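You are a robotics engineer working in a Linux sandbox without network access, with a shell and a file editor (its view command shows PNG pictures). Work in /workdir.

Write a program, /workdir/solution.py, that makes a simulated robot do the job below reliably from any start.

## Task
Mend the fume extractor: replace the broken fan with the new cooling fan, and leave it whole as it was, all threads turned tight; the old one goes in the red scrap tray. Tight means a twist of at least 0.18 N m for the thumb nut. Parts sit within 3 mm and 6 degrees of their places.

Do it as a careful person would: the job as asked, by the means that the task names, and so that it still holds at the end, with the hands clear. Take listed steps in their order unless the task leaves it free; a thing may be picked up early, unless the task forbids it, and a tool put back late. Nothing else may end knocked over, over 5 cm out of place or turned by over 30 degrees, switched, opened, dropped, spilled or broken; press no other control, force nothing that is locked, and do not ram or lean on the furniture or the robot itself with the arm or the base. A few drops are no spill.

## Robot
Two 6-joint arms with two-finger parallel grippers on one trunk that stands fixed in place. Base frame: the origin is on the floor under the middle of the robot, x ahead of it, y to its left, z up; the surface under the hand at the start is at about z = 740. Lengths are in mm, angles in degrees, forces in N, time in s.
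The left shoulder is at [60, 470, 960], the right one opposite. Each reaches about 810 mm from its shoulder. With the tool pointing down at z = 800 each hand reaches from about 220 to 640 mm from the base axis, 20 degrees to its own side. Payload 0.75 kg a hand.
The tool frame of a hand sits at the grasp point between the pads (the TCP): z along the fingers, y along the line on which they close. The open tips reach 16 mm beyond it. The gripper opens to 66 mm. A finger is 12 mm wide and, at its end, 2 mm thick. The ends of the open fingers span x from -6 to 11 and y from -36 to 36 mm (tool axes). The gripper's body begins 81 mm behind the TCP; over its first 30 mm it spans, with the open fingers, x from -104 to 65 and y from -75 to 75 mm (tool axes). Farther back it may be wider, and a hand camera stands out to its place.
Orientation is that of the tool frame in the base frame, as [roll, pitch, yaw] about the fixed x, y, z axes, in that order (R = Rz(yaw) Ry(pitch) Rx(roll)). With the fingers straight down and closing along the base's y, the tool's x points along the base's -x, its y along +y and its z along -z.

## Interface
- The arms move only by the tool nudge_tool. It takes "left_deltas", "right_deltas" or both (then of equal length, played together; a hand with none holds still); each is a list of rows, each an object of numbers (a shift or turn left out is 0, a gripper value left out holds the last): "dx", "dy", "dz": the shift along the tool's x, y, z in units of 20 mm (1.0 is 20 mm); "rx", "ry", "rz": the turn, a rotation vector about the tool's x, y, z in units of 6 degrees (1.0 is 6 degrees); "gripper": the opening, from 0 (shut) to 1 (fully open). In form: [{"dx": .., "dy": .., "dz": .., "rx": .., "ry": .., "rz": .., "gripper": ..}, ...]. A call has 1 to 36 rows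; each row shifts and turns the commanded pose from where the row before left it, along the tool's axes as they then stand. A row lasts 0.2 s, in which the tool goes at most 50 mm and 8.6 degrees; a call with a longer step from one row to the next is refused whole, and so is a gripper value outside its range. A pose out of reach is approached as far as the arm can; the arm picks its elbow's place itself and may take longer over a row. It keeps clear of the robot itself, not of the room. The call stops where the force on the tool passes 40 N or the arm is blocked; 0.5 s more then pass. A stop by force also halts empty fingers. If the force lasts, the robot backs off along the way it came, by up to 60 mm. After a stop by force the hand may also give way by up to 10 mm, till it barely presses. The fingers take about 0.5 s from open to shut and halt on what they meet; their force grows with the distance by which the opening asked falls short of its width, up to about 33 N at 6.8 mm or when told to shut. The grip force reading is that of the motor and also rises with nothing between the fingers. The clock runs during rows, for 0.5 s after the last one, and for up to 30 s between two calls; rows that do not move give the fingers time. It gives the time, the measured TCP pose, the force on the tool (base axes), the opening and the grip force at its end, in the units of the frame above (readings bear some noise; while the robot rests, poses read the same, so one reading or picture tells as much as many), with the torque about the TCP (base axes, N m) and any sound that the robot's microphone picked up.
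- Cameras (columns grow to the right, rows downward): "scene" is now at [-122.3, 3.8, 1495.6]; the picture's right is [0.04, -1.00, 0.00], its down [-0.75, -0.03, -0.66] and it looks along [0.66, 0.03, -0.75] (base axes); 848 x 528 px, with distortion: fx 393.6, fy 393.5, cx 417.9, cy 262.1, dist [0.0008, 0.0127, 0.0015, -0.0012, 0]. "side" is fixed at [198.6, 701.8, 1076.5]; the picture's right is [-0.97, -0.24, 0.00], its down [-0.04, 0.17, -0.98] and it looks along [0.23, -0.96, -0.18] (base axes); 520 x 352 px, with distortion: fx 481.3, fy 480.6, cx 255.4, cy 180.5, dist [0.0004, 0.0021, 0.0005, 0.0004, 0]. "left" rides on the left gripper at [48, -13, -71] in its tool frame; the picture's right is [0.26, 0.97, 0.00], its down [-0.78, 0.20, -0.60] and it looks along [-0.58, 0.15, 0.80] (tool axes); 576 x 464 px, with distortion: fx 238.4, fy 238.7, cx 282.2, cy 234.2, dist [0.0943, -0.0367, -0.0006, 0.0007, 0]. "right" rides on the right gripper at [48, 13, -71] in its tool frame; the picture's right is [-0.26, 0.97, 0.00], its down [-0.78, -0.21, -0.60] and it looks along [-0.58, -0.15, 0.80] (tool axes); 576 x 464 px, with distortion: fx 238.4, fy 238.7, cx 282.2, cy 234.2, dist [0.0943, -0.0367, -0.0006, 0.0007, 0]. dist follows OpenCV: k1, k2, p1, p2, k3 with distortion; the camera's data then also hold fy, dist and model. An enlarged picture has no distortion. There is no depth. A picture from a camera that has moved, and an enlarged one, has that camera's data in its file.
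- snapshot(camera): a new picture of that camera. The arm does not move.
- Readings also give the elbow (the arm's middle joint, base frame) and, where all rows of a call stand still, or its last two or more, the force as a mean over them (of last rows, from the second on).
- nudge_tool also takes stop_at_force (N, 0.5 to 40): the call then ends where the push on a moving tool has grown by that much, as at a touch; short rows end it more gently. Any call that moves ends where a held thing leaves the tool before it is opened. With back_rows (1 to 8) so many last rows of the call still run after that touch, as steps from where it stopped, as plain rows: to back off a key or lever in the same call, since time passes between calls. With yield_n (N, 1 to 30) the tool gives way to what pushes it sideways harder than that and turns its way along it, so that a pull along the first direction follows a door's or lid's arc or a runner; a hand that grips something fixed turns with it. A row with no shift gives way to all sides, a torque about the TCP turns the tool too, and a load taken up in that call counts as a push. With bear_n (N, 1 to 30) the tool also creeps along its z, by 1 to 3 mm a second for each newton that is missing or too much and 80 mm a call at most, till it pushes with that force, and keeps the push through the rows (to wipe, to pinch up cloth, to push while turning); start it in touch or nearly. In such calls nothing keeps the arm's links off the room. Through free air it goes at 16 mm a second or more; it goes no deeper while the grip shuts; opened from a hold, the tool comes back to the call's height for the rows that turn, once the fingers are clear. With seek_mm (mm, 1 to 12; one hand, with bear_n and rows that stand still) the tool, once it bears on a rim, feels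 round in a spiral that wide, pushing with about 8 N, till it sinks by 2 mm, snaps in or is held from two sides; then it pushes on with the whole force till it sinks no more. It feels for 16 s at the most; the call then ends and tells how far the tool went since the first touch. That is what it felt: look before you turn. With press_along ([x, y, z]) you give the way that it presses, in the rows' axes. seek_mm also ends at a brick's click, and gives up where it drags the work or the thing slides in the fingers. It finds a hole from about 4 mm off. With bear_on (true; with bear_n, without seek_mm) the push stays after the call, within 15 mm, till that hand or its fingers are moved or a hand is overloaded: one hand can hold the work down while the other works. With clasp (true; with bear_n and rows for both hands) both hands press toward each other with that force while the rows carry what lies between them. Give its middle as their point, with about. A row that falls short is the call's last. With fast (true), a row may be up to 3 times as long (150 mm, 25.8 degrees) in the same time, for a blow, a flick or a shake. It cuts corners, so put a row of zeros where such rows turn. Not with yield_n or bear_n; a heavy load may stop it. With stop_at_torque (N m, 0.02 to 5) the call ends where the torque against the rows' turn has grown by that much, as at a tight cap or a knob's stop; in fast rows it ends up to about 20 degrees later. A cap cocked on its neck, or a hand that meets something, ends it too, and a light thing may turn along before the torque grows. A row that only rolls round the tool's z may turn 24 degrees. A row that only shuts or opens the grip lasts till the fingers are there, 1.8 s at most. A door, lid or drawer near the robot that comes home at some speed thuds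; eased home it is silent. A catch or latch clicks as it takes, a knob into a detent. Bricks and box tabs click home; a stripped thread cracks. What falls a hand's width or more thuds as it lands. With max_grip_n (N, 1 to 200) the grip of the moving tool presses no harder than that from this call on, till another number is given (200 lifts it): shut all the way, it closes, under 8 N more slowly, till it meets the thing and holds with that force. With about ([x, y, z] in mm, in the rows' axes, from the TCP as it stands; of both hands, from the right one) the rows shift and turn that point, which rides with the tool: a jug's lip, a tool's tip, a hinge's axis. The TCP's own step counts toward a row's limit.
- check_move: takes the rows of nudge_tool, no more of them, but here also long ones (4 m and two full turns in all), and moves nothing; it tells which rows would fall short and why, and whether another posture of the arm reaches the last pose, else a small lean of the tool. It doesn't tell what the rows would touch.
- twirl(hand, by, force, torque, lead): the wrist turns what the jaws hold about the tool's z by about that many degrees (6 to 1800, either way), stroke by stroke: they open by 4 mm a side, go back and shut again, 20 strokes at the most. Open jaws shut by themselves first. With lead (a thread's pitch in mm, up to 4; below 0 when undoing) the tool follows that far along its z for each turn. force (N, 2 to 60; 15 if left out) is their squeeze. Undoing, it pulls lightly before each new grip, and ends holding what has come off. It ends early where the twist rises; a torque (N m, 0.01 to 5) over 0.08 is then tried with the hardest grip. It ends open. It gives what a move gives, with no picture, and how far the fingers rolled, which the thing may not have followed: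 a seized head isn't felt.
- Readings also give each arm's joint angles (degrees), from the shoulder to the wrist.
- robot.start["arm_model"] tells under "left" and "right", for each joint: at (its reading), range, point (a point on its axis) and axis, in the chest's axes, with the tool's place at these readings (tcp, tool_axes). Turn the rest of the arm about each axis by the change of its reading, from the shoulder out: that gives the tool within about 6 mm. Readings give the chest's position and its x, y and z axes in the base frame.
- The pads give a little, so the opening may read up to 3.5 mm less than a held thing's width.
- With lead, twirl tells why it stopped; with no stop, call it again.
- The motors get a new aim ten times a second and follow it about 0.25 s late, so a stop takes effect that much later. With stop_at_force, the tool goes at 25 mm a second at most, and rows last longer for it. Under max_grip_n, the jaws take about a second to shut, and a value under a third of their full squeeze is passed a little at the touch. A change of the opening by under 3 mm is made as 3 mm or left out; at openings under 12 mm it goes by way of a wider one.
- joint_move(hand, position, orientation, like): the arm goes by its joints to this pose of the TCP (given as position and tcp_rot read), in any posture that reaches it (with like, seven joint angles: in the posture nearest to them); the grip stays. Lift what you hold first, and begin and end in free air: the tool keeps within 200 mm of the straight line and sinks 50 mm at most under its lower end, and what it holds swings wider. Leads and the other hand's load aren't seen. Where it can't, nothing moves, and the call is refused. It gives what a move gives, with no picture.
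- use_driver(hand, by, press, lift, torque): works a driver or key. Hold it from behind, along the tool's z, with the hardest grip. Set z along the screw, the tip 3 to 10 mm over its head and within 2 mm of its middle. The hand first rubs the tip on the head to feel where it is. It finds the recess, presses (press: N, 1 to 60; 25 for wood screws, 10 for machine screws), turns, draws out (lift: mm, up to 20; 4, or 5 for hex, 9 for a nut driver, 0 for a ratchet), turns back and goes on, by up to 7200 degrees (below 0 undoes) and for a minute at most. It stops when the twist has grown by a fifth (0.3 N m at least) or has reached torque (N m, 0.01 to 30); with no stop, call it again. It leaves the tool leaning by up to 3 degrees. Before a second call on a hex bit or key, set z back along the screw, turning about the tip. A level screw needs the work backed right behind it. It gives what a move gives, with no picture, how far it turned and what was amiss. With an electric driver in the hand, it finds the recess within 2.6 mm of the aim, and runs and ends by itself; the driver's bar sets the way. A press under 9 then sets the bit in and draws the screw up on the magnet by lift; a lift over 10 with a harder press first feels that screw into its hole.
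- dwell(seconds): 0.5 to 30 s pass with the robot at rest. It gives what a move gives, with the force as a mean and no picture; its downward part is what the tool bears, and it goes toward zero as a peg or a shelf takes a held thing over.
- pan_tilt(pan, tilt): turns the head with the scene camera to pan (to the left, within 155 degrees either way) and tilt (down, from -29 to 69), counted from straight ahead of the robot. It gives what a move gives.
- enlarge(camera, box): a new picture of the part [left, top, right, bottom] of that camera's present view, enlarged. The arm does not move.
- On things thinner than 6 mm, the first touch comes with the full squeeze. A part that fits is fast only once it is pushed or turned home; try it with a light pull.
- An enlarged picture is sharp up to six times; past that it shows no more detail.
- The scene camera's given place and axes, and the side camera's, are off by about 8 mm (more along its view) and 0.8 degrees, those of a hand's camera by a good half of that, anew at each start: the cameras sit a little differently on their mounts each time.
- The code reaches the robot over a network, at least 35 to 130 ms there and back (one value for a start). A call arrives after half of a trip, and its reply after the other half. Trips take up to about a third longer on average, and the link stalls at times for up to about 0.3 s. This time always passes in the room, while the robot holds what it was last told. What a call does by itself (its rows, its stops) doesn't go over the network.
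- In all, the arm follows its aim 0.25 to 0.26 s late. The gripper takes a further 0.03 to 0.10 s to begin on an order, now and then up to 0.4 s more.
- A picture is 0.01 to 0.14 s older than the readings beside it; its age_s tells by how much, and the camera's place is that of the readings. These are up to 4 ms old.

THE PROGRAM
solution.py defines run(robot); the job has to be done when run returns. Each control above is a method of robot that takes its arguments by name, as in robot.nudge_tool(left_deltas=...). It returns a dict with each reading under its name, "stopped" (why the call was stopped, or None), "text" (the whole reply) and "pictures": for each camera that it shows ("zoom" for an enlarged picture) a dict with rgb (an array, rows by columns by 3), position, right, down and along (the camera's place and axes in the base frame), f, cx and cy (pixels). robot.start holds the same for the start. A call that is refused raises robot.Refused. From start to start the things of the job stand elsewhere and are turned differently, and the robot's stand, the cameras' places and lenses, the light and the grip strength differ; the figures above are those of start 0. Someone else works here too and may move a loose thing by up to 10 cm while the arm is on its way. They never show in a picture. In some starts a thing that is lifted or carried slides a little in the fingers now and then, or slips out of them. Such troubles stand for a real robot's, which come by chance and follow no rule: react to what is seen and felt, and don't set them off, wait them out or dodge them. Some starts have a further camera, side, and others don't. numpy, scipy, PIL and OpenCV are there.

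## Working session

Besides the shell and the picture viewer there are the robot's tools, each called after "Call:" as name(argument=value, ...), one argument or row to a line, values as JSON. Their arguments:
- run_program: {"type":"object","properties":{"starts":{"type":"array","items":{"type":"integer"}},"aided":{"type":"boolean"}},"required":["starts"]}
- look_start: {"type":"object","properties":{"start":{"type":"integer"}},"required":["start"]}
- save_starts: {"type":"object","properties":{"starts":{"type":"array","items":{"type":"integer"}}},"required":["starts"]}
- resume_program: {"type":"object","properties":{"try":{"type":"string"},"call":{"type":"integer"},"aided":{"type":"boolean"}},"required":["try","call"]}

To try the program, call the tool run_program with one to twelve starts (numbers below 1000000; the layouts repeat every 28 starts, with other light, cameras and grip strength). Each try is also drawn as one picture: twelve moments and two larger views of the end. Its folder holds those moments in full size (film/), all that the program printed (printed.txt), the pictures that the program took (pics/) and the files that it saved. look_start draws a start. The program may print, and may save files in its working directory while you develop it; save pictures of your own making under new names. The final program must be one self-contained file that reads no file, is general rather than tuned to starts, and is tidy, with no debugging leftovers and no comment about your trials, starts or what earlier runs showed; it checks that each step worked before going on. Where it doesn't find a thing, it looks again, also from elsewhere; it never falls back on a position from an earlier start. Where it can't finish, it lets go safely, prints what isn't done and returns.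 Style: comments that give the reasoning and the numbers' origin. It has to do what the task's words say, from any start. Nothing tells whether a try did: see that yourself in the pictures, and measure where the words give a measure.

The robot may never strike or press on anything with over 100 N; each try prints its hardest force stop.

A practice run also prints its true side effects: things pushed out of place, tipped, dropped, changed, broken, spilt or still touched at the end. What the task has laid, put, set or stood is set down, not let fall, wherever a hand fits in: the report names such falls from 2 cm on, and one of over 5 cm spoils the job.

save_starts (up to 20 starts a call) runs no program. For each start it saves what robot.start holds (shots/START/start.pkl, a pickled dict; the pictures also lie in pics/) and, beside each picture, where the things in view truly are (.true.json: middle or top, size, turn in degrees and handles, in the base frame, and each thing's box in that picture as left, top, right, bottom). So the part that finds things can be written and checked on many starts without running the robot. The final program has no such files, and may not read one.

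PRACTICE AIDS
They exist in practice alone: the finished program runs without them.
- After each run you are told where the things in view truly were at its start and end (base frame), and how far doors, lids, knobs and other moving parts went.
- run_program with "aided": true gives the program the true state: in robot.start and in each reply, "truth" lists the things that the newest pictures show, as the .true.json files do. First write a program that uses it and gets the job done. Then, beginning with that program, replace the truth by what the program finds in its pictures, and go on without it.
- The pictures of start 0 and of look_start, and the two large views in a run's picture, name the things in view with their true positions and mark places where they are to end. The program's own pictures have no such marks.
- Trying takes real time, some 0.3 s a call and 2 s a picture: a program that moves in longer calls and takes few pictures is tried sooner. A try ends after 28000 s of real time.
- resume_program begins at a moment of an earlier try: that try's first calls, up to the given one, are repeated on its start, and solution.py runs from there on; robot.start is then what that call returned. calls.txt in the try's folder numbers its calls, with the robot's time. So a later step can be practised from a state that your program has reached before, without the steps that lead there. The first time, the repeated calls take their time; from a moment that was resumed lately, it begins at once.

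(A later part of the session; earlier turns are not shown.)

```bash
cd /workdir/dev; cat p6_*.py
```

```text
# ----------------------------------------------------------------------------------------------
# What stands where
# ----------------------------------------------------------------------------------------------

# Colours as bounds on three logarithms, each against the grey board in the same picture:
# brightness, red over green, and green over blue.
BLUES = ((-9, -9, -9), (0.3, -0.06, -0.1))
REDS = ((-9, 0.5, -0.3), (9, 9, 0.3))
ORANGES = ((-9, 0.35, 0.25), (9, 9, 9))
YELLOWS = ((-9, 0.0, 0.28), (9, 0.35, 9))
BLACKS = ((-9, -0.12, -0.1), (-0.4, 0.12, 0.1))
GREYS = ((-0.8, -0.15, -0.15), (0.2, 0.15, 0.15))  # the bare board, shadows included
GOOD_FIT = 0.55  # the share of edges that match is over 0.7 for a true fit, and under 0.45 by chance


class Thing:
    """A rigid thing. It lies loose, sits on another one, or is held: `local` is its pose on its host."""

    def __init__(self, name, shape, colour, period, plain=None, tumbled=None, level=DECK_Z):
        self.name, self.own, self.plain, self.tumbled, self.colour = name, shape, plain or shape, tumbled, colour
        self.seat = shift(z=level)  # where the cover, or a layer of it, belongs on the extractor
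        self.period = period  # it looks the same when turned by so many degrees (0: by any)
        self.half, self.height = shape.tops[:, :2].max(0), shape.tops[:, 2].max()
        self.host, self.local, self.parts = None, None, []
        self.doubt = np.zeros(6)  # how far (three mm, three degrees) it may be from there
        self.missed = 0  # how many times in a row it wasn't seen there
        self.fallen = False  # since it slipped out of a hand, it may lie anyhow and on anything
        self.tip = 0  # about how it then lies: face up, on its side (90) or face down (180)
        self.fumbled = 0  # how many times a hand failed to move it since

    def pose(self):
        return self.local if self.host is None else self.host.pose() @ self.local

    def put(self, host, local):
        if isinstance(self.host, Thing):
            self.host.parts.remove(self)
        if isinstance(host, Thing):
            host.parts.append(self)
        self.host, self.local = host, local

    def root(self):
        return self.host.root() if isinstance(self.host, Thing) else self

    def shape(self, plain=False, without=None):
        """With all that sits on it. The plain one has no repeating edges that a rough fit could mix up."""
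        shape = self.fallen and self.tumbled or (self.plain if plain else self.own)
        for part in self.parts:
            if part is not without:
                shape = shape.joined(part.shape(plain), part.local)
        return shape

    def middle(self):
        return apply(self.pose(), self.height / 2 * UP)

    def top(self):
        """The height of its highest point."""
        tops = self.shape().tops
        return apply(self.pose(), np.vstack([tops, tops * [1, 1, 0]]))[:, 2].max()

    def tipped(self, angle):
        """Its pose on level ground when tipped by so much about y, with its middle over the origin."""
        middle = np.abs(turn("y", angle)[2, [0, 2]]) @ [self.half[0], self.height / 2]
        return shift(z=middle) @ turn("y", angle) @ shift(z=-self.height / 2)

    def turns(self, pose):
        """All the poses that look like this one."""
        return np.array([pose @ turn("z", a) for a in range(0, 360, self.period or 30)])


def find_board(view):
    """The board is the 640 x 300 mm patch that isn't green, with green mat around it."""
    cell = 6.0
    x, y = np.meshgrid(np.arange(100, 1000, cell), np.arange(-700, 700, cell))
    points = np.stack([x, y, np.full(x.shape, BOARD_Z)], -1)
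    green = np.clip(view.tones(points) @ [-5, 10, -5] - 1, 0, 1) * view.inside(view.project(points))
    u, v = np.meshgrid(*[np.arange(-66, 67) * cell] * 2)
    found = []
    for yaw in range(-180, 0, 3):
        out = (np.abs(apply(turn("z", -yaw), np.stack([u, v, 0 * u], -1))[..., :2]) - BOARD_HALF).max(-1)
        band, edge, inner = (out > 3) & (out < 21), (out < -3) & (out > -21), out < -3
        pattern = band / band.sum() - edge / edge.sum() - inner / inner.sum()
        scores = cv2.filter2D(green, -1, pattern, borderType=cv2.BORDER_CONSTANT)
        found.append((scores.max(), yaw, points.reshape(-1, 3)[np.argmax(scores)].tolist()))
    _, yaw, middle = max(found)
    return fit_shape(view, BOARD, upright(middle, yaw), [25, 25, 15, 1.5, 1.5, 4], (20, 10, 5, 3))


class Bench:
    """The robot's hands and cameras, and what they have shown of the things."""

    def __init__(self, robot):
        self.link = Link(robot)
        self.left, self.right = self.hands = Hand(self.link, "left"), Hand(self.link, "right")
        self.base = Thing("extractor", BASE, BLUES, 180)
        self.stack = Thing("cover", STACK, BLUES, 180, PLAIN_STACK)
        self.layers = [Thing("grille", make_grille(), BLUES, 180, make_grille(False), level=DECK_Z + 37),
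                       Thing("filter", make_filter(), BLACKS, 180, level=DECK_Z + 24),
                       Thing("shroud", make_shroud(), ORANGES, 180)]  # these count only while the cover is apart
        self.nuts = {side: Thing("thumb nut", NUT, YELLOWS, 0, tumbled=TUMBLED_NUT) for side in SIDES}
        self.new_fan = Thing("new fan", WHITE_FAN, BLACKS, 90, tumbled=TUMBLED_FAN)
        self.old_fan = Thing("broken fan", ANY_FAN, BLACKS, 90, tumbled=TUMBLED_FAN)
        self.kept_fan = Thing("sound fan", WHITE_FAN, BLACKS, 90)
        self.tray = Thing("scrap tray", TRAY, REDS, 180)
        self.things = [self.base, self.tray, self.stack, self.new_fan, self.old_fan, self.kept_fan,
                       *self.nuts.values(), *self.layers]
        self.stack.put(self.base, self.stack.seat)
        for side, nut in self.nuts.items():
            nut.put(self.base, nut_seat(side))
        self.board = None  # its pose
        self.overview = None  # the scene camera's whole picture, with its corrected pose
        self.clutter = np.zeros((0, 3))  # points where something lies that isn't known yet

    def roots(self, without=()):
        """The things whose place is known and that don't sit on another one."""
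        return [t for t in self.things if t.local is not None and t.root() is t and t not in without]

    def load(self, hand):
        return next((thing for thing in self.things if thing.host is hand), None)

    def cover(self):
        """Its pieces from the top down. With all layers back on the studs it is one piece again."""
        if all(layer.root() is self.base for layer in self.layers):
            for layer in self.layers:
                layer.put(None, None)
            self.stack.put(self.base, self.stack.seat)
        if self.stack.local is not None:
            return [self.stack]
        return self.layers[1:] if self.layers[0].host is self.layers[1] else self.layers

    def is_another(self, thing, pose):
        """Whether a nut or fan seen here would be one of its like whose place is known."""
        middle = apply(pose, thing.height / 2 * UP)
        return any(norm(t.middle() - middle) < 0.9 * thing.height for t in self.things
                   if t is not thing and t.period == thing.period != 180 and t.local is not None)

    def other(self, hand):
        return self.right if hand is self.left else self.left

    def inset(self, points):
        """How far inside the board's outline the points lie."""
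        return (BOARD_HALF - np.abs(apply(inv(self.board), points)[..., :2])).min(-1)

    def board_points(self, margin, cell):
        x, y = np.meshgrid(*(np.arange(-half - margin, half + margin + 1, cell) for half in BOARD_HALF))
        return apply(self.board, np.stack([x, y, 0 * x], -1))

    def masked(self, view, own_hiders, *subjects):
        """Let the view know of all that may hide the subjects."""
        view.hiders = own_hiders + [(t.shape().grown(2), inv(view.pose) @ t.pose()) for t in self.roots(subjects)]
        return view

    def lay(self, thing, pose, doubt):
        """Note where a loose thing lies. It lies flat on the board, unless it hangs over the edge."""
        flat = self.inset(pose[:3, 3]) > min(30, thing.half.min() + 5) and not thing.fallen
        thing.put(None, levelled(pose, BOARD_Z) if flat else pose)
        thing.doubt = np.array([doubt, doubt, 0, 0, 0, doubt] if flat else [doubt, doubt, 3, 6, 6, doubt], float)

    # -- the scene camera

    def level_scene(self):
        """The board is level and of known height, which corrects the scene camera's given pose."""
        for pan, tilt in ((0, 48), (-15, 55), (15, 40)):
            self.link.call("pan_tilt", pan=pan, tilt=tilt)
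            self.overview = self.link.picture("scene")
            fit = find_board(self.overview)
            if fit.share > GOOD_FIT:
                self.board = fit.pose
                fit = fit_shape(self.scene_view(self.board_points(30, 20)), BOARD, fit.pose, [25, 25, 15, 1.5, 1.5, 4], (5, 3, 2))
                self.board = levelled(fit.pose, BOARD_Z)
                self.overview.pose = self.board @ inv(fit.pose) @ self.overview.pose
                return
        raise Trouble("the parts board was not found")

    def scene_view(self, points):
        """An enlarged picture that holds these points."""
        view = self.link.picture("scene", self.overview.box(points, 4))
        view.pose = self.overview.pose
        return view

    def against_board(self, view, points):
        """Brightness, red over green and green over blue at the points, against the board's grey."""
        spots = self.board_points(-15, 15).reshape(-1, 3)
        spots = spots[view.shows(spots)]
        grey = np.median(view.tones(spots), 0) if len(spots) else np.zeros(3)
        return (view.tones(points) - grey) @ np.transpose([LIGHT, (1, -1, 0), (0, 1, -1)])

    def coloured(self, view, points, bounds):
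        colours = self.against_board(view, points)
        return np.all((colours > bounds[0]) & (colours < bounds[1]), -1)

    def is_white(self, view, pose):
        """A sound fan's hub is white, lighter than the board; the burnt-out one's is brown."""
        return np.median(self.against_board(view, apply(pose, [(5 * x, 5 * y, 18.25) for x, y in SQUARE]))[:, 0]) > -0.15

    def patches(self, view, thing):
        """The middles of up to six patches of the thing's colour on and around the board, the likeliest first."""
        cell = 4.0
        points = self.board_points(100, cell) + 0.7 * thing.shape().tops[:, 2].max() * UP
        mask = self.coloured(view, points, thing.colour) & view.shows(points.reshape(-1, 3)).reshape(points.shape[:2])
        # The heat is high at a patch of the thing's size with little of that colour around it.
        steps = np.arange(-2.4, 2.4, cell / thing.half.max())
        radius = np.hypot(*np.meshgrid(steps, steps))
        disc, ring = radius < 1.2, np.abs(radius - 2) < 0.3
        heat = cv2.filter2D(mask.astype(np.float32), -1, disc / disc.sum() - 1.5 * ring / ring.sum())
        middles = []
        while len(middles) < 6 and heat.max() > 0.05:
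            middles.append(points.reshape(-1, 3)[np.argmax(heat)])
            heat[np.linalg.norm(points - middles[-1], axis=-1) < 1.5 * thing.half.max()] = 0
        return middles

    def search(self, view, thing):
        """The best fit of the thing, lying face up, at the patches of its colour."""
        plain, full, fits = thing.shape(True), thing.shape(), [Fit(None)]
        for middle in self.patches(view, thing):
            if max(fit.share for fit in fits) > 0.8:
                break
            if thing.local is not None and norm(middle - thing.middle()) > 120 + thing.half.max():  # it may be moved by 100 mm
                continue
            tries = [slide_shape(view, plain, upright((*middle[:2], BOARD_Z), yaw), 0.4 * thing.half.max() + 5)
                     for yaw in range(0, thing.period or 1, 10)]
            for guess, _ in sorted(tries, key=lambda found: -found[1])[:3]:
                guess = self.dropped(view, guess)
                fit = sight(view, plain, full, guess, 10, self.freedom(thing, guess), tries=2)
                lies = tilt_of(fit.pose) < 22 and abs(fit.pose[2, 3] - BOARD_Z + 3) < 9 and not self.is_another(thing, fit.pose)
                if lies and (thing.period != 90 or self.is_white(view, fit.pose) == (thing.own is WHITE_FAN)):
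                    fits.append(fit)
        return max(fits, key=lambda fit: fit.share)

    def dropped(self, view, pose):
        """The level pose on the board that lies on the same line of sight."""
        middle = view.on_level(view.project(pose[:3, 3]), BOARD_Z)[0]
        return upright(middle, yaw_of(pose))

    def freedom(self, thing, pose):
        """How far a fit may move a thing that lies about here."""
        flat = self.inset(pose[:3, 3]) > 35
        return [15, 15, *((2, 1, 1) if flat else (5, 8, 8)), 10 if thing.period else 0]

    def loose(self):
        return [t for t in self.things if t.host is None and not t.fallen
                and (t.local is not None or t in (self.base, self.tray, self.new_fan))]

    def survey(self, view, things):
        """Find these loose things anew; gives those that this view doesn't show."""
        own_hiders, missing = list(view.hiders), []
        for thing in things:
            fit = Fit(None) if thing.local is None else sight(
                self.masked(view, own_hiders, thing), thing.shape(True), thing.shape(), thing.local, 12,
                self.freedom(thing, thing.local))
            if fit.share > GOOD_FIT:
                self.lay(thing, fit.pose, 1.5)
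            else:
                missing.append(thing)
        for thing in list(missing):
            fit = self.search(self.masked(view, own_hiders, *missing), thing)
            if fit.share > GOOD_FIT:
                turns = thing.turns(fit.pose)
                same = 0 if thing.local is None else np.argmin([angle_of(inv(thing.local) @ T) for T in turns])
                self.lay(thing, turns[same], 1.5)
                missing.remove(thing)
        return missing

    # -- the hands' cameras

    def find_load(self, view, hand, load):
        """What is held may have slid between the pads, or swung about the line on which they close."""
        swings = [shift(*PAD) @ turn("y", angle) @ shift(*-PAD) @ load.local for angle in (12, -12, 24, -24, 36, -36)]
        slides = [load.local @ shift(z=-down) for down in np.arange(8, load.shape().tops[:, 2].max() - 4, 8)]
        fit = Fit(None)
        for k, guess in enumerate([load.local] + slides + swings):
            if fit.share < 0.65:
                found = sight(view, load.shape(True), load.shape(), hand.pose() @ guess, 6, [3, 3, 3, 4, 4, 4 if load.period else 0])
                fit = found if found.share > fit.share + 0.1 * bool(k) else fit
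        load.missed = 0 if fit.share > GOOD_FIT else load.missed + 1
        if load.missed:
            raise Trouble(f"the {load.name} doesn't sit in the hand as it did")
        load.local = inv(hand.pose()) @ fit.pose
        if load is self.stack:
            self.check_layers(hand)

    def check_layers(self, hand):
        """Where the cover has slid down in the fingers, they have kept only the layers that their tips are beside."""
        base = self.stack.local @ inv(self.stack.seat)  # the frame of the layers' seats, in the hand
        tips = apply(inv(base), TIP * UP)[2]
        kept = [layer for layer in self.layers if layer.seat[2, 3] + layer.height > tips + 1] or self.layers[:1]
        if kept != self.layers:
            self.drop(self.stack)
            host, local = hand, base
            for layer in kept[::-1]:
                layer.put(host, local @ layer.seat)
                layer.fallen, host, local = False, layer, inv(layer.seat)
            raise Trouble("the cover has come apart in the hand")

    def look(self, hand, thing=None, without=None, within=18.0, least=GOOD_FIT):
        """Take a picture, and learn from it how the hand holds its load and how it stands to the thing."""
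        view, load = hand.view(), self.load(hand)
        fingers = view.hiders
        if load is not None:
            self.find_load(view, hand, load)
        if thing is not None and thing is not load:
            expected = thing.pose()
            spread = [10, 10, 10, 6, 6, 6 if thing.period else 0] if thing.period or thing.fallen else [10, 10, 5, 1, 1, 0]
            fit = sight(self.masked(view, fingers, thing), thing.shape(True), thing.shape(False, without), expected, within + 10, spread)
            off = twist(inv(expected) @ fit.pose)
            if fit.share < least or norm(off[:3]) > within or abs(np.degrees(off[5])) > 12:
                thing.missed += 1
                raise Trouble(f"the {thing.name} is not where it was")
            thing.missed = 0
            self.lay(thing, hand.fix(view, expected, thing.doubt, fit), 0.4)
        return view

    def measure(self, view, part, spread, reach=5):
        """Fit one part of the extractor by itself, and note how it sits there."""
        rest = part.host.shape(without=part)
        hiders = view.hiders
        view.hiders = hiders + [(rest.grown(-0.5), inv(view.pose) @ part.host.pose())]
        fit = sight(view, part.shape(True), part.shape(), part.pose(), reach, spread)
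        view.hiders = hiders
        part.missed = 0 if fit.share > GOOD_FIT else part.missed + 1
        if part.missed:
            raise Trouble(f"the {part.name} is not where it should be")
        part.local = inv(part.host.pose()) @ fit.pose

    # -- what has fallen

    def fallen(self):
        return [thing for thing in self.things if thing.fallen]

    def drop(self, thing):
        """Note that the thing may now lie anyhow, somewhere about here. The cover's layers are apart then."""
        pose, pieces = thing.pose(), self.layers if thing is self.stack else [thing, *thing.parts]
        thing.put(None, None)
        for piece in pieces:
            # Sunk into the board till it is seen, it only keeps other things from being laid there.
            piece.put(None, levelled(pose, BOARD_Z - piece.height - 5))
            piece.fallen, piece.tip, piece.missed, piece.fumbled = True, 0, 0, 0

    def see_clutter(self, view):
        """Note where the board should show but doesn't. Strips under 18 mm wide are fringes of known things, or its label."""
        points = self.board_points(-16, 6)
        odd = self.masked(view, []).shows(points.reshape(-1, 3)).reshape(points.shape[:2]) & ~self.coloured(view, points, GREYS)
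        self.clutter = points[cv2.morphologyEx(odd.astype(np.uint8), cv2.MORPH_OPEN, np.ones((3, 3)), borderValue=0) > 0]

    def unlike(self, view, thing):
        """Let the view pass over the known things of the same colour."""
        view.hiders = view.hiders + [(t.own.grown(3), inv(view.pose) @ t.pose()) for t in self.things
                                     if t.colour is thing.colour and t.local is not None and not t.fallen]
        return view

    def recognise(self, view, thing, point):
        """The pose of a fallen thing near the line of sight through this point, or None."""
        plain, full, size = thing.shape(True), thing.shape(), thing.half.max()
        # Coarser steps do for smaller things. A fan's frame, the filter and the grille are alike on both faces.
        step, most = {0: (30, 180), 90: (15, 90), 180: (7.5, 90)}[thing.period]
        ways = [turn("ZYZ", [yaw, tip, spin]) @ shift(z=-thing.height / 2)
                for tip in np.arange(0, most + 1, min(2 * step, 30))
                for yaw in np.arange(0, 360 if tip % 180 else thing.period or 1, step)
                for spin in {0, thing.period / 2 if tip % 180 else 0}]
        seats = []
        if thing in self.layers:  # edge on, any straight line would pass for one; and none stands on its end
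            ways = [way for way in ways if unit(view.pose[:3, 3] - point) @ way[:3, 2] > 0.4 and abs(way[2, 0]) < 0.75]
            seats = [self.base.pose() @ thing.seat]

        def guesses():
            yield from seats
            tries = [slide_shape(view, plain, shift(*view.on_level(view.project(point), BOARD_Z + z)[0]) @ way, size + 5)
                     for z in (12, 40, 68, 96, 120) for way in ways]
            yield from (guess for guess, _ in sorted(tries, key=lambda found: -found[1])[:24])
        best, pose = 0.65, None
        for guess in guesses():
            fit = sight(view, plain, full, guess, 10, [15, 15, 15, 15, 15, 15 if thing.period else 0], tries=2)
            # With so much freedom a few edges always fit, so those out of sight count as missing, up to a large number.
            eye = apply(inv(fit.pose), view.pose[:3, 3])
            edges = np.sum(~full.hides(eye, full.edges_from(eye)[:, :3], -0.35))
            share = min(fit.share, fit.count / (0.6 * len(full.edges) if seats else max(edges, 50)))
            height = apply(fit.pose, thing.height / 2 * UP)[2] - BOARD_Z
            if share > best and -12 < height < 150 and not self.is_another(thing, fit.pose):
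                best, pose = share, fit.pose
            if seats and best > 0.85:
                break
        return None if pose is None else self.facing(view, thing, pose)

    def facing(self, view, thing, pose):
        """The pose with the right face on top; None if the view is too nearly edge on to tell."""
        slant = unit(view.pose[:3, 3] - apply(pose, thing.height / 2 * UP)) @ pose[:3, 2]
        if thing.period == 0 and abs(slant) > 0.7 and self.shows_boss(view, pose, NUT_H * (slant > 0)) == (slant > 0):
            pose = sight(view, thing.tumbled, thing.tumbled, pose @ turned_over(NUT_H), 5, [8, 8, 15, 20, 20, 0]).pose
        if thing is self.new_fan:
            pose = pose if slant > 0 else pose @ turned_over(FAN_H)
            hub, corners = (np.median(view.tones(apply(pose, [(a * x, b * y, z) for x, y in SQUARE])) @ LIGHT)
                            for a, b, z in ((4, 4, 19), (22.5, 14, FAN_H)))
            pose = pose if hub > corners + 0.4 else pose @ turned_over(FAN_H)  # from below, the hub is as dark as the frame
        return pose if abs(slant) > 0.18 else None

    def shows_boss(self, view, pose, z):
        """Along a nut's axis both faces have one outline, but a dark ring round the boss dips by 0.15 or more."""
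        angles, radii = np.meshgrid(np.radians(np.arange(0, 360, 15)), np.arange(4.8, 10, 0.25))
        light = view.tones(apply(pose, np.stack([radii * np.cos(angles), radii * np.sin(angles), 0 * radii + z], -1))) @ LIGHT
        beside = np.minimum(np.maximum.accumulate(light), np.maximum.accumulate(light[::-1])[::-1])
        return np.median((beside - light).max(0)) > 0.07

    def spot(self, hand, place):
        """Look for the fallen things with the hand's camera, first near this place; gives those that it shows."""
        with contextlib.suppress(Trouble):  # the extractor corrects the arm's readings, if it is in sight
            self.look(hand, self.base, least=0.75)
        seen = []
        for thing in self.fallen():
            size, patches = thing.half.max(), self.patches(self.unlike(hand.view(), thing), thing)
            points = sorted(patches, key=lambda patch: norm(patch - place))[:2]
            for point in points + [place] * all(norm(point - place) > size for point in points):
                corners = point + (size + 35) * np.array(list(itertools.product(SIDES, repeat=3)))
                pose = self.recognise(hand.close_view(corners), thing, point)
                if pose is not None:
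                    self.note_fallen(thing, pose)
                    seen.append(thing)
                    break
        return seen

    def note_fallen(self, thing, pose):
        """Of the poses that look alike, note the one that `Thing.tipped` would give."""
        thing.tip = 90 * round(np.degrees(np.arccos(np.clip(pose[2, 2], -1, 1))) / 90)
        downhill = np.degrees(np.arctan2(-pose[2, 1], -pose[2, 0]))
        self.lay(thing, pose @ turn("z", downhill - wrap(downhill, thing.period or 1)), 3)
```

```bash
cd /workdir/dev; cat p7_*.py
```

```text
# ----------------------------------------------------------------------------------------------
# Choosing hands, grips and places
# ----------------------------------------------------------------------------------------------

TRAVEL_Z = 900.0  # the nuts' tops are at 849, and a held part hangs up to 25 mm under the TCP
NUT_GRIP = shift(z=21) @ DOWN  # on the nut's axis, the fingertips 5 mm above what it stands on
SLACK = 13.0  # nearer to its full stretch than this, the arm is hard to steer


def grip_at(lean, x=0.0, z=13.0):
    """The tool's pose on a flat-sided thing. A lean about the closing line adds 3 mm of reach a degree."""
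    return shift(x, 0, z) @ DOWN @ turn("y", lean) @ shift(*-PAD)


LEANS = (0, 8, -8, 16, -16, 23, -23, 30, -30, 36, -36, 40, -40)  # at 40 the gripper's body is 12 mm above the board
# The whole extractor is held by its shroud, anywhere along it.
SLIDE_GRIPS = [turn("z", side) @ grip_at(lean, x, DECK_Z + 13)
               for lean in (0, 12, -12, 24, -24) for x in (0, -25, 25, -50, 50) for side in (0, 180)]


def strain(tool):
    """What a lean counts against a grip, on the scale of the planner's other scores."""
    return (tilt_of(tool) / 16) ** 2


def raised(tools):
    tools = np.array(tools)
    tools[..., 2, 3] = np.maximum(tools[..., 2, 3], TRAVEL_Z)
    return tools


class Stop:
    """A place where a thing is to be taken or left: the poses that will do, and what it sits on there."""

    def __init__(self, poses, host=None, costs=0.0, room=15.0):
        self.poses, self.host, self.costs, self.room = np.array(poses), host, costs, room


class Planner:
    def __init__(self, bench):
        self.bench = bench

    def opening(self, thing):
        """The fingers' gap around a thing: 5 mm or more a side, as far as the gripper opens."""
        return {0: 38.0, 90: 62.0, 180: 66.0}[thing.period]

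    def grips(self, thing, most=36):
        """From all its like sides, those that lean by so many degrees at most. On a low thing the fingers go deeper."""
        height = thing.half[0] if thing.tip == 90 else 13 if thing.height > NUT_H else 10
        return [inv(thing.tipped(thing.tip)) @ turn("z", side) @ grip_at(lean, z=height) for lean in LEANS if abs(lean) <= most
                for side in range(0, 360, 180 if thing.tip == 90 else thing.period or 30)]

    def obstacles(self, *without):
        return np.vstack([np.zeros((0, 3))] + [apply(t.pose(), t.shape().tops) for t in self.bench.roots(without)])

    def ease(self, hand, tools):
        """0 for poses of the tool that the hand comes down on with ease, less for others, minus infinity if it can't."""
        slack = np.minimum(hand.slack(tools), hand.slack(raised(tools)))
        bend, roll = hand.posture(tools)
        able = (slack > SLACK) & (np.abs(roll) < 160) & (bend > 30) & (bend < 105)  # a straight wrist would whirl
        able &= tools[..., 2, 2] < -np.cos(np.radians(max(LEANS) + 3))
        cramped = np.maximum(300 - tools[..., 0, 3], 0) / 40  # near the trunk
        return np.where(able, -(np.maximum(40 - slack, 0) / 22) ** 2 - (roll / 220) ** 2 - cramped ** 2, -np.inf)

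    def rate(self, hand, thing, grip, stop):
        """How well each pose of the stop suits this grip: by reach, and by room for fingers and gripper."""
        tools = stop.poses @ grip
        scores = self.ease(hand, tools) - stop.costs
        if stop.host is self.bench.base and thing.period:  # there, only the sides along the extractor are free
            scores[np.abs(tools[:, :3, 1] @ stop.host.pose()[:3, 1]) < 0.9] = -np.inf
        able = np.isfinite(scores)
        if able.any():
            others = self.obstacles(thing, stop.host)
            room = make_jaws(self.opening(thing)).clearance(tools[able], others)
            if stop.host is not None:
                others = np.vstack([others, apply(stop.host.pose(), stop.host.shape().tops)])
            above = np.minimum(GRIPPER.clearance(tools[able], others), GRIPPER.clearance(grip[None], thing.shape().tops))
            crowding = np.maximum(1 - room / stop.room, 0) ** 2 + np.maximum(1 - above / 15, 0) ** 2
            scores[able] -= np.where((room > 1) & (above > 4), 4 * crowding, np.inf)
        return scores

    def choose(self, thing, grips, *stops, hands=None):
        """The best hand and grip for all these stops, with the thing's pose at each; None if there is none."""
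        best, choice = -np.inf, None
        if any(len(stop.poses) == 0 for stop in stops):
            return None
        for hand in hands or self.bench.hands:
            for grip in grips:
                total, poses = -strain(stops[0].poses[0] @ grip), []
                for stop in stops:
                    if total > best:
                        scores = self.rate(hand, thing, grip, stop)
                        total += scores.max()
                        poses.append(stop.poses[np.argmax(scores)])
                if total > best:
                    best, choice = total, (hand, grip, poses)
        return choice

    def fetch(self, thing, grips, stop):
        """The same for taking the thing from where it is now to the stop."""
        return self.choose(thing, grips, Stop([thing.pose()], thing.host), stop)

    def in_tray(self):
        tray = self.bench.tray
        return Stop([tray.pose() @ shift(z=TRAY_FLOOR) @ turn("z", a) for a in range(0, 360, 15)], tray)

    def on_pegs(self, side):
        return Stop(self.bench.new_fan.turns(self.bench.base.pose() @ fan_seat(side)), self.bench.base)

    def kept_free(self, thing):
        """The nuts come off first, but the cover has fewer spots to choose from, so they leave it its best one."""
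        stack = self.bench.stack
        choice = thing.period == 0 and stack.host is self.bench.base and self.fetch(stack, self.grips(stack), self.aside(stack))
        return [apply(choice[2][1], STACK.tops)] if choice else []

    def room(self, thing, poses, *more):
        """How far the thing would stay from all others at these poses; 0 where it wouldn't be on the board.

        Room is short when the cover has come apart, so a layer's ends may then overhang."""
        half = np.minimum(thing.half, 35) if thing in self.bench.layers else thing.half
        corners = np.array([[sx * half[0], sy * half[1], 0, 1] for sx, sy in SQUARE])
        on_board = self.bench.inset((corners @ poses.transpose(0, 2, 1))[..., :3]).min(1) > 8
        column, room = Shape(), np.zeros(len(poses))
        column.block(*thing.half, 3 if thing.period else NUT_R, -20, 120)
        room[on_board] = column.clearance(poses[on_board], np.vstack([self.obstacles(thing), self.bench.clutter, *more]))
        return room

    def free_spots(self, thing, near):
        """The places on the board where the whole thing has room, the nearer to a point the better."""
        middles = self.bench.board_points(-10, 20).reshape(-1, 3)
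        turned = [levelled(self.bench.board, 0)[:3, :3] @ turn("z", a)[:3, :3] for a in range(0, 360, 30)]
        poses = np.array([frame(rot, middle) for middle in middles for rot in turned])
        room = self.room(thing, poses, *self.kept_free(thing))
        costs = np.linalg.norm(poses[:, :2, 3] - near[:2], axis=1) / 100 + 3 * np.maximum(1 - room / 45, 0) ** 2
        return Stop(poses[room > 5] @ thing.tipped(thing.tip), costs=costs[room > 5], room=35)

    def aside(self, thing):
        """Where a thing may be left for now, face up or nearer to that. One grip turns it by 80 degrees at most.

        It is twice as wide as thick, so it stays on its side if let go within 22 degrees of that, and else drops on a face.
        The board hasn't room for three layers, so they are piled with the one on top that goes back first."""
        upper = [layer for layer in self.bench.layers if thing in self.bench.layers and layer.seat[2, 3] > thing.seat[2, 3]]
        for pile in upper:
            if pile.host is None and not pile.fallen and all(part in upper for part in pile.parts):
                return Stop(thing.turns(levelled(pile.pose(), pile.top())), pile)
        spots = self.free_spots(thing, thing.pose()[:3, 3])
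        ends = {0: [0], 90: [20, 35, 50], 180: [100, -100, 105, -105]}[thing.tip]
        return Stop(np.vstack([spots.poses @ inv(thing.tipped(thing.tip)) @ thing.tipped(end) for end in ends]),
                    costs=np.concatenate([spots.costs + abs(end) / 30 for end in ends]), room=spots.room)

    def relay(self, thing, grips, stop):
        """The first leg on the way to a stop that no single grip gets the thing to, by one or two free spots."""
        middle = (thing.pose()[:3, 3] + stop.poses[np.argmin(stop.costs), :3, 3]) / 2
        for _ in range(2):
            spots = self.free_spots(thing, middle)
            if len(spots.poses) == 0:
                break
            onward = np.full(len(spots.poses), -np.inf)
            for hand in self.bench.hands:
                for grip in grips:
                    score = self.rate(hand, thing, grip, stop).max() - strain(spots.poses[0] @ grip)
                    if np.isfinite(score):
                        onward = np.maximum(onward, score + self.rate(hand, thing, grip, spots))
            stop, grips = Stop(spots.poses, costs=-onward, room=25), self.grips(thing)
            choice = self.fetch(thing, grips, stop)
            if choice is not None:
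                return choice
        raise Trouble(f"no hand can bring the {thing.name} to its place")

    def drag_plan(self, thing):
        """Hand, the tool's pose with its shut tips on the thing, and the way to draw them.

        What leans is drawn downhill, a layer that stands on edge is tipped face up, and else it goes away from its neighbours."""
        pose, middle, others = thing.pose(), thing.middle(), self.obstacles(thing)
        offsets = (middle - others[others[:, 2] > middle[2]])[:, :2]
        way = np.r_[unit(np.sum(offsets / np.sum(offsets ** 2, 1, keepdims=True) ** 2, 0)), 0]
        if thing.period == 180 and tilt_of(pose) > 20:
            way = unit(pose[:3, 2] * [1, 1, 0]) * (1 if tilt_of(pose) < 78 else -1)
        way = way * (45 if thing.period == 180 else 20)
        rise = np.min(np.r_[thing.half, thing.height / 2] / np.maximum(np.abs(pose[2, :3]), 1e-3))
        tools = np.array([upright(middle + rise * UP, yaw) @ DOWN @ turn("y", lean) @ shift(-PAD[0], 0, -TIP)
                          for yaw in range(0, 360, 15) for lean in LEANS])
        room = np.minimum(make_jaws(0).clearance(tools, others), GRIPPER.clearance(tools, others))
        costs = np.where(room > 0, [strain(tool) for tool in tools] - np.minimum(room, 10) / 3, np.inf)
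        scores = np.array([self.ease(hand, tools) + self.ease(hand, shift(*way) @ tools) - costs for hand in self.bench.hands])
        if not np.isfinite(scores.max()):
            raise Trouble(f"no hand can get at the {thing.name}")
        k, best = np.unravel_index(np.argmax(scores), scores.shape)
        return self.bench.hands[k], tools[best], way

    def slide_plan(self, goal):
        """Hand, grip and the poses on the way for sliding the extractor to the goal; None if it can't be done."""
        base = self.bench.base
        way = np.array([between(base.pose(), goal, share) for share in np.linspace(0, 1, 7)])
        room = BASE.clearance(way, self.obstacles(base) * [1, 1, 0] + (BOARD_Z + 20) * UP)
        if room.min() < min(10, room[0] - 1, room[-1] - 1):
            return None
        best, choice = -np.inf, None
        for hand in self.bench.hands:
            for grip in SLIDE_GRIPS:
                total = -strain(grip) - (grip[0, 3] / 60) ** 2
                if total + self.ease(hand, way @ grip).min() > best:
                    total += self.rate(hand, base, grip, Stop(way)).min()
                    if total > best:
                        best, choice = total, (hand, grip)
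        return choice

    def fans_get_through(self, pose):
        """Whether the hands could change either fan if the extractor stood open here, give or take 5 degrees."""
        bench, base = self.bench, self.bench.base
        now, parts, base.parts = base.local, base.parts, []
        try:
            for side, yaw in SQUARE:
                base.local = pose @ turn("z", 5 * yaw)
                bench.old_fan.put(base, fan_seat(side))
                for fan, lean, stop in ((bench.old_fan, 36, self.in_tray()), (bench.new_fan, 23, self.on_pegs(side))):
                    if self.fetch(fan, self.grips(fan, lean), stop) is None:
                        self.relay(fan, self.grips(fan, lean), stop)
            return True
        except Trouble:
            return False
        finally:
            bench.old_fan.put(None, None)
            base.local, base.parts = now, parts

    def working_pose(self):
        """Where the extractor should stand for the repair, as near as may be to where it does.

        A nut needs an upright tool, which only reaches 580 mm; the cover and the fans allow a lean."""
        bench, base = self.bench, self.bench.base
        now = base.pose()
        poses = np.array([now] + [upright((x, y, BOARD_Z), yaw_of(now) + a) for x in range(340, 500, 10)
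                                  for y in range(-100, 181, 10) for a in range(-120, 121, 10)])

        def easiest(seat, grips, left_cost=0.0, right_cost=0.0):
            return np.max([self.ease(hand, poses @ seat @ turn("z", side) @ grip) - strain(grip) - cost
                           for hand, cost in zip(bench.hands, (left_cost, right_cost))
                           for grip in grips for side in (0, 180)], 0)
        # The tray and the new fan crowd the right side: the cover had best go to the left one, and
        # the right hand had best change the fan. A lean the other way would put its camera on a stud.
        scores = easiest(bench.stack.seat, [grip_at(lean) for lean in (0, 8, -8, 16, -16)], right_cost=3)
        for side in SIDES:
            scores += 1.5 * easiest(nut_seat(side), [NUT_GRIP])
            scores += 0.6 * easiest(fan_seat(side), [grip_at(lean) for lean in (0, 8, 16, 23)], left_cost=5)
        corners = np.array([[90 * sx, 42 * sy, 0, 1] for sx, sy in SQUARE])
        overhang = np.maximum(-bench.inset((corners @ poses.transpose(0, 2, 1))[..., :3]).min(1), 0)
        turned = np.abs(wrap(np.degrees(np.arctan2(poses[:, 1, 0], poses[:, 0, 0])) - yaw_of(now)))
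        scores[1:] -= (1.0 + np.linalg.norm(poses[:, :2, 3] - now[:2, 3], axis=1) / 100 + turned / 60 + overhang / 25)[1:]
        scores[bench.inset(poses[:, :3, 3]) < 35] = -np.inf
        ranked = [k for k in np.argsort(-scores) if np.isfinite(scores[k])]
        room = BASE.clearance(poses[ranked], self.obstacles(base) * [1, 1, 0] + (BOARD_Z + 20) * UP)
        scores[ranked] -= np.where(room > 10, np.maximum(1 - room / 40, 0) * 2, np.inf)
        blocking = []  # poses in which it stands in the fans' way
        for k in np.argsort(-scores)[:600]:
            if np.isfinite(scores[k]) and not any(near(poses[k], pose, 15, 15) for pose in blocking if k):
                if k == 0 or self.slide_plan(poses[k]):
                    if self.fans_get_through(poses[k]):
                        return poses[k]
                    blocking.append(poses[k])
        return blocking[0] if blocking else None
```

```bash
cd /workdir/dev; sed -n 360,395p p8_job.py; cat p5_*.py; cat p1_*.py | head -40
```

```text
        self.travel(hand, pose @ shift(z=70) @ inv(nut.local))
        bench.look(hand, base)  # from up here the camera sees the extractor's outline, not just the slots
        hand.move(base.pose() @ seat @ shift(z=26) @ inv(nut.local), step=12)
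        bench.look(hand, base)
        self.land(hand, seat, STUD_TOP - DECK_Z - STACK_H, lambda: bench.look(hand, base))
        hand.move(base.pose() @ seat @ shift(z=THREAD - 3) @ inv(nut.local), step=2.5, force=TOUCHING)
        self.release(hand, nut, base)
        nut.local = nut_seat(side, THREAD)

    def screw_on(self, side):
        nut, quick = self.bench.nuts[side], 0
        if nut.host is not self.bench.base:
            self.start_nut(side)
            quick = 5  # of the 7 strokes that it takes; a quick one on a seated nut would drag the extractor round
        hand = self.nut_hand(side)
        self.reach_nut(hand, side, STROKE)
        for stroke in range(quick + 12):
            if stroke < quick:
                quick, tight = 0 if self.spin_on(hand, nut) else quick, False
            else:
                tight = self.tighten(hand, nut)
            lift = self.nut_lift(hand, side)
            if tight and lift < 3.5:  # the camera is good to about 2 mm in height
                nut.local = nut_seat(side)
                return hand.move(shift(z=30) @ hand.pose(), step=10)
        raise Trouble("the nut does not come tight")

    def spin_on(self, hand, nut):
        """One quick, light stroke; tells whether the nut got hard to turn before its end."""
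        hand.place(self.stroke_start(hand, nut, STROKE), tries=2)
        aim = hand.rest()
        pressed = aim + hand.pushing(aim, -3 * UP)
        snug = hand.play([aim, 0, pressed, hand.rolled(pressed, STROKE)], max_grip_n=GENTLE, stop_at_torque=0.15)
        back = hand.rest()
        hand.play([back, self.plan.opening(nut), np.r_[back[:5], aim[5]]])
        return snug


# ----------------------------------------------------------------------------------------------
# One arm: where it truly is, and how it gets somewhere
# ----------------------------------------------------------------------------------------------

DOWN = turn("y", 180)  # the tool pointing down, its camera on the -x side
ROW_KEYS = ("dx", "dy", "dz", "rx", "ry", "rz")
ARM, WRIST = 605.0, 199.7  # from the shoulder to the wrist when stretched, and from there to the TCP
# Degrees by which each joint stays behind its command, measured by moving to and fro at 500 mm
# of reach: SAG whichever way it moved, DRAG in the way it moved.
SAG = np.array([0.0, -1.25, -0.37, 0.0, 0.0, 0.0])
DRAG = np.array([0.11, 0.93, 0.48, 0.17, 0.24, 0.12])
STIFFNESS = np.array([200.0, 200.0, 200.0, 40.0, 40.0, 10.0])  # N m per radian


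class Trouble(Exception):
    """A step did not go as planned."""


class Link:
    """The robot with its latest readings."""

    def __init__(self, robot):
        self.robot, self.state = robot, robot.start

    def call(self, name, **arguments):
        try:
            reply = getattr(self.robot, name)(**arguments)
        except self.robot.Refused as refusal:
            raise Trouble(f"{name} was refused: {refusal}") from None
        if "left_position" in reply:
            self.state = reply
        return reply

    def picture(self, camera, box=None):
        if box is None:
            return View(self.call("snapshot", camera=camera)["pictures"][camera])
        return View(self.call("enlarge", camera=camera, box=[int(round(b)) for b in box])["pictures"]["zoom"])


class Hand:
    def __init__(self, link, name):
        self.link, self.name, self.side = link, name, 1 if name == "left" else -1
        start = link.state
        chest = frame(np.array(start["chest axes"], float).T, start["chest position"])
        self.chain = Chain(start["arm_model"][name], chest)
        self.aim = self.chain.home.copy()  # the commanded pose, as joint angles
        self.mount = shift(48, -13 * self.side, -71) @ turn("xyz", [-36.64, 0, 90 - 14.84 * self.side])
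        # The true pose is that of the readings with six joint offsets (radians) and a shift (mm).
        self.error = np.zeros(9)
        self.doubt = np.diag(np.r_[np.radians([0.6, 0.6, 0.8, 2, 2, 3]), 15, 15, 6] ** 2)
        self.fixed_at = self.angles()
        self.sag, self.drag = np.zeros(6), np.ones(6)  # how this arm differs from SAG and DRAG
        self.heading = np.zeros(6)  # which way each joint is being pulled
        self.camera = View(start["pictures"][name])

    def read(self, what):
        return self.link.state[f"{self.name}_{what}"]

    def angles(self):
        return np.array(self.read("joint angles"), float)[self.chain.used]

    def fine_angles(self):
        """The joint angles that go with the pose reading, which is the finer one in position."""
        q = self.chain.solve(self.reading(), self.angles())
        return self.angles() if q is None else q

    def gap(self):
        return float(self.read("finger_gap"))

    def reading(self):
        return shift(*self.read("position")) @ turn("xyz", self.read("tcp_rot"))

    def pose(self):
        """Where the tool truly is."""
        q = self.angles()
        true = shift(*self.error[6:]) @ self.chain.pose(q + np.degrees(self.error[:6]))
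        return true @ inv(self.chain.pose(q)) @ self.reading()

    def wrist(self, goals):
        """The way from the shoulder to the wrist, for one pose of the tool or many."""
        return goals[..., :3, 3] - WRIST * goals[..., :3, 2] - self.error[6:] - self.chain.points[1]

    def bearing(self, goals):
        wrist = self.wrist(goals)
        return np.degrees(np.arctan2(wrist[..., 1], wrist[..., 0]))

    def posture(self, goals):
        """About how far the wrist is bent down and its last joint is turned from the middle.

        Upper arm and forearm are nearly of one length, which tells the forearm's way."""
        wrist = self.wrist(goals)
        across, stretch = unit(np.cross(UP, wrist)), np.minimum(np.linalg.norm(wrist, axis=-1, keepdims=True) / ARM, 1)
        forearm = stretch * unit(wrist) + np.sqrt(1 - stretch ** 2) * np.cross(across, unit(wrist))
        hinge = np.cross(forearm, goals[..., :3, 2])
        bend = np.arctan2(np.sum(hinge * across, -1), np.sum(forearm * goals[..., :3, 2], -1))
        roll = np.arctan2(-np.sum(hinge * goals[..., :3, 0], -1), np.sum(hinge * goals[..., :3, 1], -1))
        return np.degrees(bend), np.degrees(roll)

    def slack(self, goals):
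        """By how many mm the wrist stays within the stretched arm's length."""
        return ARM - np.linalg.norm(self.wrist(goals), axis=-1)

    def drawn_in(self, goal, slack):
        """The goal, moved level toward the shoulder as far as it takes to have that slack."""
        wrist = self.wrist(goal)
        beyond = norm(wrist[:2]) - np.sqrt((ARM - slack) ** 2 - wrist[2] ** 2)
        return shift(*-max(beyond, 0) * unit(wrist[:2])) @ goal

    def solve(self, goal):
        """The joint readings at which the tool is truly at `goal`."""
        guess = [-self.side * self.bearing(goal), 15, 75, 0, 90, np.clip(self.side * self.posture(goal)[1], -170, 170)]
        q = self.chain.solve(shift(*-self.error[6:]) @ goal, guess) if self.slack(goal) > 3 else None
        if q is not None:
            q -= np.degrees(self.error[:6])
            if np.all((q > self.chain.range[:, 0] + 1) & (q < self.chain.range[:, 1] - 1)):
                return q
        raise Trouble(f"the {self.name} hand can't reach {np.round(goal[:3, 3])}")

    def rows(self, start, end):
        """The rows from one command to the next, each with the command that it ends at."""
        rolls = np.allclose(start[:5], end[:5], atol=1e-9)
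        most = 23.5 if rolls else 8.0  # a row may turn by 8.6 degrees, or roll by 24, and go 50 mm
        for count in itertools.count(max(1, int(np.ceil(np.abs(end - start).max() / most)))):
            aims = np.linspace(start, end, count + 1)
            poses = [self.chain.pose(q) for q in aims]
            steps = np.array([twist(inv(before) @ after) for before, after in zip(poses, poses[1:])])
            steps[:, 3:] = np.degrees(steps[:, 3:])
            if all(norm(step[:3]) < 45 and norm(step[3:]) < most + 0.1 for step in steps):
                rows = [dict(zip(ROW_KEYS, (step / [20, 20, 20, 6, 6, 6]).tolist())) for step in steps]
                return [({"rz": row["rz"]} if rolls else row, aim) for row, aim in zip(rows, aims[1:])]

    def play(self, path, opening=None, **options):
        """Command joint angles one after the other; a lone number in the path is a gap for the fingers.

        opening: a gap that they take on the way. Tells whether an asked-for stop on torque came."""
        plan, aim, self.heading = [], self.aim, np.zeros(6)
        for end in path:
            plan += [({"gripper": min(end / 66, 1.0)}, aim)] if np.isscalar(end) else self.rows(aim, end)
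            aim = plan[-1][1]
        if opening is not None:
            plan[0][0]["gripper"] = opening / 66
        for first in range(0, len(plan), 36):
            rows, aims = zip(*plan[first:first + 36])
            stopped = self.link.call("nudge_tool", **{f"{self.name}_deltas": list(rows)}, **options)["stopped"]
            self.aim = aims[-1]
            if stopped:
                self.rebase()
                if "torque" in stopped and "stop_at_torque" in options:
                    return True
                raise Trouble(f"the {self.name} hand was stopped: {stopped}")
        return False

    def line(self, start, end, step):
        """Joint angles along a straight line, in steps that fit a row."""
        A, B = self.chain.pose(start), self.chain.pose(end)
        poses = [self.chain.pose(q) for q in np.linspace(start, end, 5)]
        turned = sum(angle_of(inv(a) @ b) for a, b in zip(poses, poses[1:]))
        count = max(1, int(np.ceil(max(norm(B[:3, 3] - A[:3, 3]) / step, turned / 7.0))))
        path = []
        for share in np.arange(1, count + 1) / count:
            q = start + share * (end - start)
            straight = self.chain.solve(frame(self.chain.pose(q)[:3, :3], A[:3, 3] + share * (B[:3, 3] - A[:3, 3])), q)
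            path.append(q if straight is None else straight)
        return path

    def friction(self, q):
        """A joint comes to rest short of its command: by a sag, plus a drag in the way it moved."""
        _, points, _ = self.chain.joints(q)
        load = norm((points[4] - points[1])[:2]) / 500  # the shoulder's grows with the arm's lever
        return SAG * [1, load, 1, 1, 1, 1] + self.sag, DRAG * [1, load, 1, 1, 1, 1] * self.drag

    def rest(self):
        """The command that holds the arm where it is, with no joint pulling."""
        q = self.fine_angles()
        return q + self.friction(q)[0]

    def pushing(self, q, force):
        """What to add to the command so that the tool pushes with this force (N, base axes)."""
        T, points, axes = self.chain.joints(q)
        return np.degrees(np.cross(axes, T[:3, 3] - points) @ force / 1000 / STIFFNESS)

    def rebase(self):
        """Rows only add to the last command, so set that to a known pose."""
        self.aim = self.rest()
        pose = self.chain.pose(self.aim)
        self.link.call("joint_move", hand=self.name, position=pose[:3, 3].tolist(),
                       orientation=Rotation.from_matrix(pose[:3, :3]).as_euler("xyz", degrees=True).tolist(),
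                       like=[float(a) for a in self.read("joint angles")])

    def move(self, *goals, opening=None, step=30.0, force=None):
        """Go along straight lines, each joint commanded ahead by what its friction holds back.

        force: what the tool is to push with. Without one it touches nothing, so a miss tells of friction."""
        path, aims = [self.fine_angles()], []
        for goal in goals:
            first = len(path) - 1
            path += self.line(path[-1], self.solve(goal), step)
            for k in range(first + 1, len(path)):
                sag, drag = self.friction(path[k])
                heading = np.clip((path[k] - path[max(first, k - 8)]) / 0.08, -1, 1)
                aims.append(path[k] + sag + heading * drag + (0 if force is None else self.pushing(path[k], force)))
        self.play(aims + aims[-1:], opening)
        self.heading = np.trunc(heading)
        if force is None:
            short = np.clip(path[-1] - self.fine_angles(), -DRAG, DRAG)
            self.sag += 0.2 * short
            self.drag = np.clip(self.drag + 0.1 * heading * short / DRAG, 0.5, 1.6)

    def miss(self, goal):
        return self.pose()[:3, 3] - goal[:3, 3]

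    def creep(self, change):
        """Turn the joints by small angles. One that goes on as before keeps its lag, so friction doesn't matter."""
        q, way = self.fine_angles(), np.sign(change) * (np.abs(change) > 0.02)
        sag, drag = self.friction(q)
        heading = np.where(way == 0, self.heading, way)
        self.play([np.where(way == 0, self.aim, np.where(way == self.heading, self.aim, q + sag + 0.7 * way * drag) + change)] * 2)
        self.heading = heading

    def trim(self, pose, goal, sink=0.0):
        """Bring a pose that rides with the tool to the goal, sideways and in yaw, and `sink` mm down.

        The wrist does the former, since its short lever gives the finest steps, and the shoulder the latter."""
        _, points, axes = self.chain.joints(self.fine_angles())
        slopes = np.vstack([np.radians(np.cross(axes, pose[:3, 3] - self.error[6:] - points)).T, axes[:, 2]])
        change = np.array([0, -sink / slopes[2, 1], 0, 0, 0, 0])
        miss = np.r_[pose[:3, 3] - goal[:3, 3], np.degrees(twist(pose @ inv(goal))[5])] + slopes @ change
        change[3:] = np.linalg.solve(slopes[[0, 1, 3], 3:], -miss[[0, 1, 3]])
        self.creep(change)

    def place(self, goal, step=8.0, within=0.8, height=1.5, tries=4):
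        """Move, and correct till the tool is so near sideways and in height."""
        for _ in range(tries):
            miss = self.miss(goal)
            if abs(miss[2]) > height or norm(miss[:2]) > 2.5 or angle_of(inv(goal) @ self.pose()) > 2:
                self.move(goal, step=step)
            elif norm(miss[:2]) > within:
                self.trim(self.pose(), goal)

    def seek(self):
        """Press the load straight down and feel round in a small spiral till it sinks."""
        self.link.call("nudge_tool", **{f"{self.name}_deltas": [{"dz": 0.0}] * 4}, bear_n=6, seek_mm=3,
                       press_along=(-self.reading()[2, :3]).tolist())
        self.rebase()

    def rolled(self, aim, angle):
        """The command that rolls the tool about its z; a positive angle tightens a thread."""
        return aim - [0, 0, 0, 0, 0, self.side * angle]

    def view(self, box=None):
        view = self.link.picture(self.name, box)
        view.pose = self.pose() @ self.mount
        view.hiders = [(make_jaws(self.gap()), inv(self.mount))]
        return view

    def close_view(self, points):
        """An enlarged picture that holds these points."""
        self.camera.pose = self.pose() @ self.mount
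        return self.view(self.camera.box(points, 14))

    def find_fingers(self):
        """Learn how the camera sits on its mount from where it sees the open fingers."""
        view, fingers = self.view([150, 110, 430, 300]), make_fingers(self.gap())
        view.pose, view.hiders = self.mount, []
        fits = [fit_shape(view, fingers, slide_shape(view, fingers, shift(z=depth), 13)[0], [5, 5, 5, 0.4, 0.4, 0.4],
                          (4, 3, 2, 1, 0.6, 0.5), np.eye(4)) for depth in range(-9, 10, 3)]
        fit = max(fits, key=lambda fit: fit.share)
        if fit.share < 0.8:  # one finger alone gives up to two thirds
            raise Trouble(f"the {self.name} hand's camera does not show its fingers well")
        self.mount = inv(fit.pose) @ self.mount

    def fix(self, view, expected, doubt, fit):
        """A thing was expected here, within `doubt` (three mm, three degrees), and seen at fit.pose.

        Shares the difference between the arm's error and the thing (a Kalman step); gives its new pose."""
        q = self.angles()
        moved = min(1.0, 0.15 + np.abs(q - self.fixed_at).max() / 25)
        # The joints' play and sag change with the posture; the wrist's play is about 1.3 degrees.
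        self.doubt += np.diag(np.r_[np.radians([0.25, 0.25, 0.3, 0.7, 0.7, 0.5]), 1, 1, 1] ** 2) * moved ** 2
        _, points, axes = self.chain.joints(q + np.degrees(self.error[:6]))
        back = expected[:3, :3].T
        slopes = np.zeros((6, 9))
        slopes[:3, :6] = back @ np.cross(axes, expected[:3, 3] - self.error[6:] - points).T
        slopes[3:, :6] = back @ axes.T
        slopes[:3, 6:] = back
        loose = np.diag(np.r_[doubt[:3], np.radians(doubt[3:])] ** 2)
        weight = fit.information @ np.linalg.inv(np.eye(6) + loose @ fit.information)
        self.doubt = np.linalg.inv(np.linalg.inv(self.doubt) + slopes.T @ weight @ slopes)
        seen, before, step = inv(view.pose) @ fit.pose, self.error.copy(), np.zeros(9)
        for _ in range(4):
            miss = twist(inv(expected) @ self.pose() @ self.mount @ seen) - slopes @ step
            step = -self.doubt @ slopes.T @ weight @ miss
            self.error = before + step
        self.fixed_at, view.pose = q, self.pose() @ self.mount
        return expected @ untwist(loose @ weight @ twist(inv(expected) @ view.pose @ seen))
import contextlib
import itertools

import cv2
import numpy as np
from scipy.spatial import ConvexHull
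from scipy.spatial.transform import Rotation

# ----------------------------------------------------------------------------------------------
# Frames. A pose is a 4 x 4 matrix; lengths are in mm, angles in degrees unless a name says "rad".
# ----------------------------------------------------------------------------------------------


def frame(rot=None, pos=(0, 0, 0)):
    T = np.eye(4)
    if rot is not None:
        T[:3, :3] = rot
    T[:3, 3] = pos
    return T


def shift(x=0.0, y=0.0, z=0.0):
    return frame(pos=(x, y, z))


def turn(axes, angles):
    return frame(Rotation.from_euler(axes, angles, degrees=True).as_matrix())


def upright(pos, yaw):
    return shift(*pos) @ turn("z", yaw)


def inv(T):
    return frame(T[:3, :3].T, -T[:3, :3].T @ T[:3, 3])


def apply(T, points):
    return np.asarray(points, float) @ T[:3, :3].T + T[:3, 3]
```

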